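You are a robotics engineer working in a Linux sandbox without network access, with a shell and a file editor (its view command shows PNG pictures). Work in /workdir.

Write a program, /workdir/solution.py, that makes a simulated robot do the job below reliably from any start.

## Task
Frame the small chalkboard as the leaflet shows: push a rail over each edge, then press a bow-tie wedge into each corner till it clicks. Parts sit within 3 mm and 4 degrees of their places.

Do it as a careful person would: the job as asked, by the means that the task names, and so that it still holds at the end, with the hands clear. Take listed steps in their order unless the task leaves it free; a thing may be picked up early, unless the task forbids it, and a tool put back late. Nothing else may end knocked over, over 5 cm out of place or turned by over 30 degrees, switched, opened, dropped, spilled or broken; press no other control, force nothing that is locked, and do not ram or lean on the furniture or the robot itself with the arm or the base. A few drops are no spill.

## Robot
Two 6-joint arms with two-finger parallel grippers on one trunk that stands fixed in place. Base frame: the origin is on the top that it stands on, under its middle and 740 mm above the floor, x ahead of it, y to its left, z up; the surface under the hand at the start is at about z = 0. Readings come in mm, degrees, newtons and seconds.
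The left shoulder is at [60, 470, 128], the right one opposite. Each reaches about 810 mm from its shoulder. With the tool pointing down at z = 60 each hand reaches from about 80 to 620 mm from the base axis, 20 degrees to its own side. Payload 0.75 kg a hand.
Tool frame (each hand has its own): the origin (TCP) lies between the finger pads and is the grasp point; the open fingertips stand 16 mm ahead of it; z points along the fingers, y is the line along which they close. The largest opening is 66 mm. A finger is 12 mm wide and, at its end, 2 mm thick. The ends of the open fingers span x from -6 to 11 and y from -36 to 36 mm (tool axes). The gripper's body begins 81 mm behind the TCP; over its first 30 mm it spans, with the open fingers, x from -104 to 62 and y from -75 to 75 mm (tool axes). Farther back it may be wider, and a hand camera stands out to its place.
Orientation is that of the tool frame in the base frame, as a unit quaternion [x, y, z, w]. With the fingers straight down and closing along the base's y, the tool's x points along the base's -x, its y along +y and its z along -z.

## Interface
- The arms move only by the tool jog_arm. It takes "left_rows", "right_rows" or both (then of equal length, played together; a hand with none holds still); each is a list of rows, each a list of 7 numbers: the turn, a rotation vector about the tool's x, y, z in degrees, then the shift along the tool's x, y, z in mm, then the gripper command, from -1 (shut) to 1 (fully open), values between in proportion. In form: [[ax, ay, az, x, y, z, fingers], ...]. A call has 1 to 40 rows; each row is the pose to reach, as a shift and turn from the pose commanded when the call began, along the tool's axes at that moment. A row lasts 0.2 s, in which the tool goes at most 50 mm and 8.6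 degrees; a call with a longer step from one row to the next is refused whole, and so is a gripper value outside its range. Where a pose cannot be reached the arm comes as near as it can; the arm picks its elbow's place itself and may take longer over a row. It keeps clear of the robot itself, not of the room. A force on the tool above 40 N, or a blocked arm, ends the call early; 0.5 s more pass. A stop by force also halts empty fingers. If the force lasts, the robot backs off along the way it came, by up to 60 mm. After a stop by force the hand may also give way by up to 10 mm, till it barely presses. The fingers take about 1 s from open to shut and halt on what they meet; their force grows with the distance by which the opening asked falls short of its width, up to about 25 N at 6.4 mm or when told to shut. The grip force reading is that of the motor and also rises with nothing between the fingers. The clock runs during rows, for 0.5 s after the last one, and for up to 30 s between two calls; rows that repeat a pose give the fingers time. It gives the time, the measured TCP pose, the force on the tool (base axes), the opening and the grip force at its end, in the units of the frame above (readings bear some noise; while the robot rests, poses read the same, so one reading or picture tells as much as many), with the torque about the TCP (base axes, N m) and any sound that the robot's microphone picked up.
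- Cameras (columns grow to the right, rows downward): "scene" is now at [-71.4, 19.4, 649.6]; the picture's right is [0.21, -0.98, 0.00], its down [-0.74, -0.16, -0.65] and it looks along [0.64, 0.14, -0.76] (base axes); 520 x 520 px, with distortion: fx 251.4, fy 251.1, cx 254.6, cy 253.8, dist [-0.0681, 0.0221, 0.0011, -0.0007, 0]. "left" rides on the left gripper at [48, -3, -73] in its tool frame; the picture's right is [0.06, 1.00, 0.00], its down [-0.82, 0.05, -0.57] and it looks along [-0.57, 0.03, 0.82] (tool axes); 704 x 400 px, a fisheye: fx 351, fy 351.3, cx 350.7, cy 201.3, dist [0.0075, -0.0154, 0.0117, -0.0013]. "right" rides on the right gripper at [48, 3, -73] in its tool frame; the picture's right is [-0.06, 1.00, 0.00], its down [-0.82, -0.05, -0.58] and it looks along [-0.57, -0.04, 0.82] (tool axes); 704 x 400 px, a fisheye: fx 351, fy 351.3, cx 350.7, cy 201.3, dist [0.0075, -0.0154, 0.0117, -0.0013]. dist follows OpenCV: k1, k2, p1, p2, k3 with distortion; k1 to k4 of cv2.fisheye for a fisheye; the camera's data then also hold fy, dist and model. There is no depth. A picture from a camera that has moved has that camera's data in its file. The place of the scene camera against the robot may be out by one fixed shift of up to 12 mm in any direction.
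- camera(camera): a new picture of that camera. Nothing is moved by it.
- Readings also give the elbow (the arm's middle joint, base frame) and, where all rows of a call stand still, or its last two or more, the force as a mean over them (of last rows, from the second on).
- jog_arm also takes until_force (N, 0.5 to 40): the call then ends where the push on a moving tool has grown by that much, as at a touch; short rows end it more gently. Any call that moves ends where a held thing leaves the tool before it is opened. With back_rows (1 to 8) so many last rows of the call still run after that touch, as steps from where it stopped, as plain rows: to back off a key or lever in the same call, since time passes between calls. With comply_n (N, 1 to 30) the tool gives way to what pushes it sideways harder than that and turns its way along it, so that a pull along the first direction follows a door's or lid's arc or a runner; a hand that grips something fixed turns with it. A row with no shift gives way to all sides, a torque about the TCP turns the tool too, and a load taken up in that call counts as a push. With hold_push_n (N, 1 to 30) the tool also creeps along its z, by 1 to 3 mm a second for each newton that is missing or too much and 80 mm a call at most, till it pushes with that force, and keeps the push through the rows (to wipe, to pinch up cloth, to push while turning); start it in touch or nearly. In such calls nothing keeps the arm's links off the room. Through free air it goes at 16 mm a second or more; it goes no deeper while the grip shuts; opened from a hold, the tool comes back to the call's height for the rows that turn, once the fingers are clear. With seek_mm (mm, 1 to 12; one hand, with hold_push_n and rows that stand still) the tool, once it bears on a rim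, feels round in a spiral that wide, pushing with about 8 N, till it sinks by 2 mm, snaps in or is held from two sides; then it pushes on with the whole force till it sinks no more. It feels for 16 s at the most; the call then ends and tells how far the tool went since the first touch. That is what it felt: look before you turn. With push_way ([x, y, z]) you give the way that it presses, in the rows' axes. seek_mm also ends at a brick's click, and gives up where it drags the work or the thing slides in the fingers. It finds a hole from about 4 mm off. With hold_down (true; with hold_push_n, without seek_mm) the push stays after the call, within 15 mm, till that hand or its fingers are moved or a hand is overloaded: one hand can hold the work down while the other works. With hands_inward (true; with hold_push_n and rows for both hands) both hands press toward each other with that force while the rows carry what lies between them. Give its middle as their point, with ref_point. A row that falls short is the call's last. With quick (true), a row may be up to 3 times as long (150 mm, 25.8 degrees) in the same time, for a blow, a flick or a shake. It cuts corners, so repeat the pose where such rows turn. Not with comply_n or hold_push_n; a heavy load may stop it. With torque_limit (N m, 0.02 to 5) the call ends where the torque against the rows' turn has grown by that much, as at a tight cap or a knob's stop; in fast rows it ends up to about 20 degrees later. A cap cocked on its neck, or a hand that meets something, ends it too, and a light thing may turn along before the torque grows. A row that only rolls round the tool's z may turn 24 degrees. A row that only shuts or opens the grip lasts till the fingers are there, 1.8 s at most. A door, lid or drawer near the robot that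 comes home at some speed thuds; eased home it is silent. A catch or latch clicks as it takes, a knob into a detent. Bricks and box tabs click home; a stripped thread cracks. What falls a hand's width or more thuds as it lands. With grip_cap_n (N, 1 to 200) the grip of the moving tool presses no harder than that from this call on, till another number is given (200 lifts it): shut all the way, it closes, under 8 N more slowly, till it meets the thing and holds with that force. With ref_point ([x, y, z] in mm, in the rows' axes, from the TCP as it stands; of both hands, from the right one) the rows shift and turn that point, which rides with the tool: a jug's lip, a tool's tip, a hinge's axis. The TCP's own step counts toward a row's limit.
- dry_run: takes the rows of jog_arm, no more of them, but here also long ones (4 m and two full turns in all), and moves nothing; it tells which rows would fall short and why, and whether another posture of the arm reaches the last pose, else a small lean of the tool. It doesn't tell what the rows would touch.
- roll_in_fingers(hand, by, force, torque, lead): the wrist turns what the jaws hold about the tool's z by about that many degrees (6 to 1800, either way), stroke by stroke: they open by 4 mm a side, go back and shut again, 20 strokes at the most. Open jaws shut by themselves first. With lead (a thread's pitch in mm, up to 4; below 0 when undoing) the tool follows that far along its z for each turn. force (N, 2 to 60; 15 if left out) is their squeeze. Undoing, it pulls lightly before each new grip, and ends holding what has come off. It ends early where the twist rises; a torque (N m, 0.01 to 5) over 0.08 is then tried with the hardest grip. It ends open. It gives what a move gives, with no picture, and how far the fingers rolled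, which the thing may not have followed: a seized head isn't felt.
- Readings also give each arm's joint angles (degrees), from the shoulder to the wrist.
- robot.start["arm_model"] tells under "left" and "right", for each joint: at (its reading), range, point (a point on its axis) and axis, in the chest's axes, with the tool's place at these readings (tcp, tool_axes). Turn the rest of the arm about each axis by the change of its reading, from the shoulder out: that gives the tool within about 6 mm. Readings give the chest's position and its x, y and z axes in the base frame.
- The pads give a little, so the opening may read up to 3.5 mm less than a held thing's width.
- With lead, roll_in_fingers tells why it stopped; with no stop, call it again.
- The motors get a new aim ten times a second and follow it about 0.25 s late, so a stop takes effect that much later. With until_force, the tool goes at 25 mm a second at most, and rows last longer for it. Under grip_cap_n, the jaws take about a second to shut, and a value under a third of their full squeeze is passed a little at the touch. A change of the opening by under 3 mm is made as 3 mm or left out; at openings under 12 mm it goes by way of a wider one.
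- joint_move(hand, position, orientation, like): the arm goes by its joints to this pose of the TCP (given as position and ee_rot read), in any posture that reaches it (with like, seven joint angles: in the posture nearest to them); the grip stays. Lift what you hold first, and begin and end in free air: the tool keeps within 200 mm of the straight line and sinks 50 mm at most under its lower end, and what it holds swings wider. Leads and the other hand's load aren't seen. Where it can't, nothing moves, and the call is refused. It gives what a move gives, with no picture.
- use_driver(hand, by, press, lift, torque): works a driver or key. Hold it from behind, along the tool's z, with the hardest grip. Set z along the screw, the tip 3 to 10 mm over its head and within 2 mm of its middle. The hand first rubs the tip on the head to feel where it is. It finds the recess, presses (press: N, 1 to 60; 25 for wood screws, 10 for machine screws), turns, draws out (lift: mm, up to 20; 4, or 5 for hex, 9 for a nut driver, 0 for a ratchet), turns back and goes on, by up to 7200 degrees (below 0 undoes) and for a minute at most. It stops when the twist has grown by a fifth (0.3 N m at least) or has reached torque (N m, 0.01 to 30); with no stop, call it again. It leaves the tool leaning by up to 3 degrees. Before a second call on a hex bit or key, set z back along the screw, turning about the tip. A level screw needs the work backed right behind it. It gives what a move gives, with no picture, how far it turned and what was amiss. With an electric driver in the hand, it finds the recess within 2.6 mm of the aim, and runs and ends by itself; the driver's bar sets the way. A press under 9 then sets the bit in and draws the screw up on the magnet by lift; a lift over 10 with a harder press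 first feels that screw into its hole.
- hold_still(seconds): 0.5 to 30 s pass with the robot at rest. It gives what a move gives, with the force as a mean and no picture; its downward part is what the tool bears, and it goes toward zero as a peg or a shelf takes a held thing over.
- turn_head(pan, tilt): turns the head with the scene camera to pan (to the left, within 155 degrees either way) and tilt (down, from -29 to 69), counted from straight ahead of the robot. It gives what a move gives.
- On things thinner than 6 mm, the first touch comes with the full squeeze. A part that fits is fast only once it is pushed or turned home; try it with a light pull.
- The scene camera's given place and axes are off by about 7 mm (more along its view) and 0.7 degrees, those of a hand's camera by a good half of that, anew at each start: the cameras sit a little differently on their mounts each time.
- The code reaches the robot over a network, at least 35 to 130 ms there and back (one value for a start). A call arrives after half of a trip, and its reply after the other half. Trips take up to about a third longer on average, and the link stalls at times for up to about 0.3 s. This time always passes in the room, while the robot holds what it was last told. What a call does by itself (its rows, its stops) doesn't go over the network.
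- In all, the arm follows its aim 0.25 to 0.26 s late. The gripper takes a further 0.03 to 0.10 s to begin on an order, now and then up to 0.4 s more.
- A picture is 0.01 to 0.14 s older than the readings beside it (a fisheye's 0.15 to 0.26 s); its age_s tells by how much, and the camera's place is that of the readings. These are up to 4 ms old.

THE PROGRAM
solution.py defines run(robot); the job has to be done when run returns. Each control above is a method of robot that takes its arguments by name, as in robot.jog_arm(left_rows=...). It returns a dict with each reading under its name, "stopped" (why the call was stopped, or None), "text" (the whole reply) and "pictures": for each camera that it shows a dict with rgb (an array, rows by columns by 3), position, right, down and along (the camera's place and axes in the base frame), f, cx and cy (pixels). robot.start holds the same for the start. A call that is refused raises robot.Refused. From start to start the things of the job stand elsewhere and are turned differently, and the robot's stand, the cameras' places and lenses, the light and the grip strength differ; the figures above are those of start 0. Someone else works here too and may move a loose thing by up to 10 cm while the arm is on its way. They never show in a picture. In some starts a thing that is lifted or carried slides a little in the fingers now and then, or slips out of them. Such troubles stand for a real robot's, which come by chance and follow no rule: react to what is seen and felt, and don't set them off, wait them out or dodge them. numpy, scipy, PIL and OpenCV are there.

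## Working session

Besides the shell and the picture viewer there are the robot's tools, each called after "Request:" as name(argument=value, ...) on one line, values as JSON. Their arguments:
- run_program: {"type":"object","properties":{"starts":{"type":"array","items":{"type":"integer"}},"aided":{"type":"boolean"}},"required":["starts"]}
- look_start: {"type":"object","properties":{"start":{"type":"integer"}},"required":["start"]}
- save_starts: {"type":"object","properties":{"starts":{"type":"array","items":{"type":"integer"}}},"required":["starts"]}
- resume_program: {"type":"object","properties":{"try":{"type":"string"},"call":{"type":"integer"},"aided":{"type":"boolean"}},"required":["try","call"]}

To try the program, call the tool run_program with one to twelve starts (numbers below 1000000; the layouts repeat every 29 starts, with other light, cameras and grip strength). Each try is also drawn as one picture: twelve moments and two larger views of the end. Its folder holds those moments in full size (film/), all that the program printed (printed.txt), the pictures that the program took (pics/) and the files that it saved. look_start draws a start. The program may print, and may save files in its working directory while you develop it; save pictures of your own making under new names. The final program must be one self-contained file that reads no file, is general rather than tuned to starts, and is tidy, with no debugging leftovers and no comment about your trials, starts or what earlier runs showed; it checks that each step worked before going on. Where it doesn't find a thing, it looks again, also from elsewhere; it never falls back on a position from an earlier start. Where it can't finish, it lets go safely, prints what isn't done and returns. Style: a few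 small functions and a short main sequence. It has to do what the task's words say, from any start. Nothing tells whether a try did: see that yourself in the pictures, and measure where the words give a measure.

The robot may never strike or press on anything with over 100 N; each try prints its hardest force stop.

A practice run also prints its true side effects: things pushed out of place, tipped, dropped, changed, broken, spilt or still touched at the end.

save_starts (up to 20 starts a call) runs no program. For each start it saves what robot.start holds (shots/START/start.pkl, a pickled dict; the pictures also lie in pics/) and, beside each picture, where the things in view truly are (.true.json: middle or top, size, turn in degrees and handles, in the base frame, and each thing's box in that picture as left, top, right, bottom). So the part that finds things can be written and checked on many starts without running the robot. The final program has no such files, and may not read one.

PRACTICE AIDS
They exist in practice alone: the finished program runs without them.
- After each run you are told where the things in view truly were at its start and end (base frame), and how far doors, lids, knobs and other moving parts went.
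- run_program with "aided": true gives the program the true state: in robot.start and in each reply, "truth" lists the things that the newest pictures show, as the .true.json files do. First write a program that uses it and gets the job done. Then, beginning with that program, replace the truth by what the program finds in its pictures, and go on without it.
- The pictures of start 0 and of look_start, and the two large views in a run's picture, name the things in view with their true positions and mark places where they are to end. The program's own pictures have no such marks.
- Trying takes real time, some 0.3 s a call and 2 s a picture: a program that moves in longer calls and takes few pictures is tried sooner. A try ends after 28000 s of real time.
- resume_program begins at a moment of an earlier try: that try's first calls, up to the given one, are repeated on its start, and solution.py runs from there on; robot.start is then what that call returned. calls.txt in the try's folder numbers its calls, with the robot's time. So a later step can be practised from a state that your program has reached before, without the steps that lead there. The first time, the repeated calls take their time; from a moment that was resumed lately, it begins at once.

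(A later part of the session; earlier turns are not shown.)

```bash
cd /workdir && cat src/g_handling.py src/h_job.py src/i_main.py
```

```text
# ---------------------------------------------------------------- handling a part

def holds(yaws, height):
    """Tool poses in a part's frame with the fingertips at a height, and how little each is liked."""
    for yaw, lean in itertools.product(yaws, (0, 10, -10, 20, -20, 30, -30)):
        M = tool_axes(yaw, lean)
        pad = UP * (height - 3 * M[2, 2] + 5 * abs(M[2, 0]))
        yield (pad - M @ (TIP - 3 * UP), M), 0.2 * abs(lean)


HOLDS = {RAIL: list(holds((0, 180), 5)), WEDGE: list(holds((90, 270), 6))}
WIDTH = {RAIL: 36, WEDGE: 28}
OPENING = {RAIL: 43, WEDGE: 38}


def tool_pose(pose, hold, z):
    """Where the tool is when it holds a part whose underside is at height z."""
    return on_mat(pose, z) + rz(pose[2]) @ hold[0], rz(pose[2]) @ hold[1]


def hover(p, R):
    return p + 15 * UP - 35 * R[:, 2], R


class Load:
    """A part between the fingers."""

    def __init__(self, arm, part, z):
        self.arm, self.part, self.origin = arm, part, (part.pose, z)
        self.play, self.rocking = 0.8, 1.0
        p, R = arm.pose()
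        self.R, self.t = R.T @ rz(part.pose[2]), R.T @ (on_mat(part.pose, z) - p)

    def height(self):
        p, R = self.arm.pose()
        return (p + R @ self.t)[2]

    def hold(self):
        return -self.R.T @ self.t, self.R.T

    def pose(self):
        p, R = self.arm.pose()
        return np.append((p + R @ self.t)[:2], bearing((R @ self.R)[:, 0]))

    def points(self):
        return self.part.shape.points[::12] @ self.R.T + self.t

    def slid(self, x):
        return turn(x[3:]) @ self.R, TIP + turn(x[3:]) @ (self.t - TIP) + x[:3]

    def seen(self, x=np.zeros(6)):
        (R, t), (eye, M) = self.slid(x), self.arm.camera_in_hand()
        return self.part.shape, M.T @ R, M.T @ (t - eye)

    def measure(self, picture):
        """Finds how the part sits in the fingers now: it can slide downward and rock between them."""
        down = self.arm.pose()[1][2]
        leeway = block_diag(self.play**2 * np.eye(3) + np.outer(down, down) / self.play,
                            np.diag([1, self.rocking**2, 1]))
        x, _, share, _ = fit(picture, lambda x: [self.seen(x)], np.zeros(6), leeway, 16)
        self.play, self.rocking = 0.2, 1.0
        if share < 0.25 or self.arm.width < WIDTH[self.part.shape] - 5:
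            raise Trouble('a part slipped in the fingers')
        self.R, self.t = self.slid(x)


def strains(arm, part, pose, z):
    """For each hold, how awkward it is with the part at this pose."""
    fingers = np.array([(x, sign * (OPENING[part.shape] / 2 + y), z) for x in (-4, 12) for sign in (-1, 1)
                        for y, z in ((2, 17), (5, 10), (10, 0))])
    near = [other for other in arm.world.loose() if other is not part and other.distance(on_mat(pose)) < 50]
    costs = []
    for hold, _ in HOLDS[part.shape]:
        p, R = tool_pose(pose, hold, z)
        cost = arm.effort(p, R)
        if cost < np.inf:
            cost = max(cost, arm.effort(*hover(p, R)))
            cost += sum(4 * max(0, 3 - other.distance(p + fingers @ R.T).min()) for other in near)
        costs.append(cost)
    return np.array(costs)


def ways(arm, part, goals, z, raised=0.0):
    """(cost, arm, hold, goal) of each way to take a part to one of the goals at height z."""
    taking = strains(arm, part, part.pose, part.z + raised)
    return [(cost + dislike, arm, hold, goal) for goal in goals if taking.min() < np.inf
            for cost, (hold, dislike) in zip(taking + strains(arm, part, goal, z + raised), HOLDS[part.shape])]


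def free_spots(world, part):
    """Poses on the mat, clear of the frame and of all else, those between the two arms first."""
    places = grid_around((230, 20), 480, 32).reshape(-1, 2)
    for place in sorted(places[places[:, 0] > 100], key=lambda place: norm(place - [210, 0])):
        for yaw in range(0, 360, 45 if part.shape is RAIL else 30):
            pose = np.append(place, yaw)
            points = part.points(pose)[::6] * [1, 1, 0] + 8 * UP
            if (not covered(points, BOARD, world.board.pose, 72).any() and world.room.clearance(points).min() > 30
                    and all(other.distance(points).min() > 25 for other in world.others(part))):
                yield pose


def detours(world, part, goals, z):
    """Ways to a free spot from which the left hand can take a part on to the goals."""
    left, found = world.left, []
    later = np.array([dislike for _, dislike in HOLDS[part.shape]])
    later = later + np.min([strains(left, part, goal, z) for goal in goals] or [0], 0)
    for spot in itertools.islice(free_spots(world, part), 150):
        onward = min(later + strains(left, part, spot, 0))
        if onward < min(later) + 8:
            found += [(cost + onward + 12, *way) for arm in (left, world.right)
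                      for cost, *way in ways(arm, part, [spot], 0)]
        if found and min(way[0] for way in found) < min(later) + 16:
            break
    return found


def easiest(options, part, z, raised=0.0):
    """The arm, hold and goal of the cheapest way that keeps the robot clear of itself."""
    for cost, arm, hold, goal in sorted(options, key=lambda way: way[0])[:60]:
        if (cost < 150 and use(arm).can_reach(*tool_pose(part.pose, hold, part.z + raised))
                and arm.can_reach(*tool_pose(goal, hold, z + raised))):
            return arm, hold, goal
    raise Trouble('a part is out of reach')


def go_over(arm, part, hold):
    """Brings the open hand over a part; tells whether that lies as it was thought to."""
    use(arm).travel(*hover(*tool_pose(part.pose, hold, part.z)))
    arm.open_to(OPENING[part.shape])
    return look(arm, part)


def grasp(arm, part, hold, raised=0.0):
    p, R = tool_pose(part.pose, hold, part.z + raised)
    arm.reach(p + UP * (22 - raised), R, within=1.8)
    arm.move((p, R), step=5, until_force=18)
    if norm(arm.pose()[0] - p) > 3:
        raise Trouble('the fingers met something beside a part')
    arm.open_to(0)
    if abs(arm.width - WIDTH[part.shape] + 1) > 3:
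        raise Trouble('the fingers missed a part')


def lift(arm):
    p, R = arm.pose()
    arm.move((p + 15 * UP, R), hover(p, R), step=10)


def carry(arm, goal, z):
    """Brings what the hand holds over a goal and sees how it sits in the fingers."""
    arm.travel(*hover(*tool_pose(goal, arm.load.hold(), z)))
    picture = arm.picture()
    arm.load.measure(picture)
    return picture


def release(arm, z=0.0):
    """Opens the fingers and takes the hand up."""
    part = arm.load.part
    part.put(arm.load.pose(), 1.5)
    arm.open_to(WIDTH[part.shape] + 4)
    part.z, arm.load = z, None
    arm.world.allow_shift(0.7)
    lift(arm)


def set_down(arm, goal):
    hold = arm.load.hold()
    p, R = tool_pose(goal, hold, -1)
    arm.reach(p + 28 * UP, R, within=2)
    arm.move((p, R), step=5, until_force=18)
    if arm.load.height() > 5:
        raise Trouble('something is in the way of a part')
    release(arm)


def fetch(world, part, goals, z, arms):
    """Picks a part up for one of the goals, first moving it to a free spot if need be.

    Gives the arm and the goal. Without goals the part is only moved out of the way."""
    for _ in range(8):
        options = [way for arm in arms for way in ways(arm, part, goals, z)]
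        if min([way[0] for way in options] + [99]) > 14:
            options += detours(world, part, goals, z)
        arm, hold, goal = easiest(options, part, z)
        if not go_over(arm, part, hold):
            continue
        grasp(arm, part, hold)
        arm.load = Load(arm, part, part.z)
        world.parts.remove(part)
        lift(arm)
        arm.load.measure(arm.picture())
        if any(goal is final for final in goals):
            return arm, goal
        carry(arm, goal, 0)
        set_down(arm, goal)
        look(arm, part)
        if not goals:
            return None
    raise Trouble('a part could not be picked up')


# ---------------------------------------------------------------- the job

EDGES = (270, 0, 90, 180)
HEAD_VIEWS = [(0, 55), (25, 55), (-25, 55), (0, 42)]
STANDOFF = 14
OVER_BOARD = 7.5
RAIL_TOP, SOCKET_FLOOR, WEDGE_TOP = 22, 13, 27


def off_home(world, edge):
    return norm(relative(world.rails[edge].pose, world.home(edge)) * [1, 1, 1.6])


def slide_home(world, edge):
    """Grips a rail above the board's level and pushes it over its edge."""
    rail = world.rails[edge]
    arm, hold, _ = easiest(ways(world.left, rail, [world.home(edge)], 0, OVER_BOARD), rail, 0, OVER_BOARD)
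    go_over(arm, rail, hold)
    grasp(arm, rail, hold, OVER_BOARD)
    load = Load(arm, rail, 0)
    for _ in range(5):
        rail.put(load.pose(), 0.7)
        arm.measure(arm.picture(), 6, rail)
        load = Load(arm, rail, load.height())
        if off_home(world, edge) < 0.55:
            break
        if relative(rail.pose, world.home(edge))[1] < -4:
            arm.move(tool_pose(world.home(edge, 2), load.hold(), -0.5), step=2, until_force=20)
        else:
            arm.move(tool_pose(world.home(edge), load.hold(), 0.3), step=1, until_force=20)
    rail.put(load.pose(), 0.7)
    world.allow_shift(0.5)
    arm.open_to(OPENING[RAIL])
    lift(arm)
    look(arm, rail)
    if off_home(world, edge) > 2:
        raise Trouble('a rail did not go over its edge')


def fit_rail(world, edge):
    if edge not in world.rails:
        survey(world)
        place = world.home(edge, STANDOFF)
        in_the_way = [part for part in world.loose() if covered(part.points(), RAIL, place, 18).any()]
        rail = min(world.loose(RAIL), key=lambda part: (part not in in_the_way, part.pose[1]))
        for part in in_the_way:
            if part is not rail:
                fetch(world, part, [], 0, [])
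        arm, _ = fetch(world, rail, [place], 0, [world.left, world.right])
        arm.measure(carry(arm, place, 0), 6)
        set_down(arm, world.home(edge, STANDOFF))
        look(arm, rail)
        world.rails[edge] = rail
    slide_home(world, edge)


def mismatch(world, corner):
    """How badly the two halves of a socket fit each other; a wedge goes in up to about 1."""
    across, along, _ = relative(*world.pockets(corner))
    return max(abs(across) / 2.2, abs(along) / 1.3)


def lower_wedge(arm, goal):
    """Lowers the wedge in the hand so gently that it hardly bears on the rim; tells whether it went in."""
    load = arm.load
    arm.reach(*tool_pose(goal, load.hold(), RAIL_TOP + 10), within=3)
    arm.line_up(load.t, on_mat(goal, RAIL_TOP), 0.35)
    for _ in arm.bow(0.2, 20):
        if load.height() < RAIL_TOP - 3.5 or arm.force[2] > 6:
            break
        if load.height() > RAIL_TOP + 5:
            arm.line_up(load.t, on_mat(goal, RAIL_TOP), 0.45)
    arm.ease()
    return load.height() < RAIL_TOP - 2.5


def insert(arm, corner, goal):
    """Sets the wedge in the hand into a socket."""
    world = arm.world
    for aim in [(0, 0), (0, 0), (0, 0), (0, 0.5), (0, -0.5), (0.5, 0), (-0.5, 0)]:
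        world.allow_shift(1)
        arm.measure(carry(arm, goal, RAIL_TOP), 6)
        if mismatch(world, corner) > 1.2:
            raise Trouble('the rails do not meet in a corner')
        socket = world.socket(corner)
        goal = shifted(socket, *aim, 180 * (abs(wrap(goal[2] - socket[2])) > 90))
        if lower_wedge(arm, goal):
            return release(arm, SOCKET_FLOOR)
        arm.load.rocking = 4
        lift(arm)
    raise Trouble('a wedge does not go into its socket')


def press(world, wedge):
    """Presses a wedge down with a fingertip on each half, harder and harder till it clicks."""
    arm, hold, _ = easiest(ways(world.left, wedge, [wedge.pose], wedge.z), wedge, wedge.z)
    go_over(arm, wedge, hold)
    R, top = tool_pose(wedge.pose, hold, 0)[1], on_mat(wedge.pose, WEDGE_TOP)
    lowest = TIP - [np.clip(30 * R[2, 0], -5, 5), 0, 0]
    arm.open_to(13)
    arm.reach(top + 9 * UP - R @ lowest, R, within=3)
    arm.line_up(lowest, top, 0.8)
    clicked = any('snap' in arm.reply['text'] for _ in arm.bow(0.3, 22))
    arm.ease()
    lift(arm)
    world.allow_shift(1)
    wedge.put(wedge.pose, 1)
    if not clicked:
        raise Trouble('a wedge did not click')


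def fit_wedge(world, corner):
    if corner not in world.wedges:
        if mismatch(world, corner) > 1.2 and corner != EDGES[-1]:
            slide_home(world, (corner + 90) % 360)
        survey(world)
        socket = world.socket(corner)
        wedge = min(world.loose(WEDGE), key=lambda part: norm(part.pose[:2] - [330, 330]))
        arm, goal = fetch(world, wedge, [socket, socket + [0, 0, 180]], RAIL_TOP - 6, [world.left])
        insert(arm, corner, goal)
        world.wedges[corner] = wedge
    press(world, world.wedges[corner])


def let_go(arm):
    """Puts back what the hand still holds and takes the hand away."""
    if arm.load and arm.width > 8:
        pose, z = arm.load.origin
        with contextlib.suppress(Trouble):
            lift(arm)
            arm.travel(*hover(*tool_pose(pose, arm.load.hold(), z)))
            set_down(arm, pose)
    arm.load = None
    if arm.width < 40:
        arm.open_to(arm.width + 5)
    arm.park()


def attempt(world, step, *arguments):
    """Does a step; after trouble it lets go, looks round and begins the step again."""
    for tries_left in range(5, -1, -1):
        try:
            return step(world, *arguments)
        except Trouble:
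            let_go(world.right)
            let_go(world.left)
            if not tries_left:
                raise


def run(robot):
    world = World(robot)
    steps = [('find the board', find_board)]
    steps += [(f'push on rail {k + 1}', fit_rail, edge) for k, edge in enumerate(EDGES)]
    steps += [(f'press in wedge {k + 1}', fit_wedge, corner) for k, corner in enumerate(EDGES)]
    try:
        while steps:
            attempt(world, *steps[0][1:])
            steps.pop(0)
        world.left.park()
        print('The chalkboard is framed.')
    except (Trouble, robot.Refused) as trouble:
        print(f'Gave up: {trouble}. Not done: ' + ', '.join(step[0] for step in steps))
```

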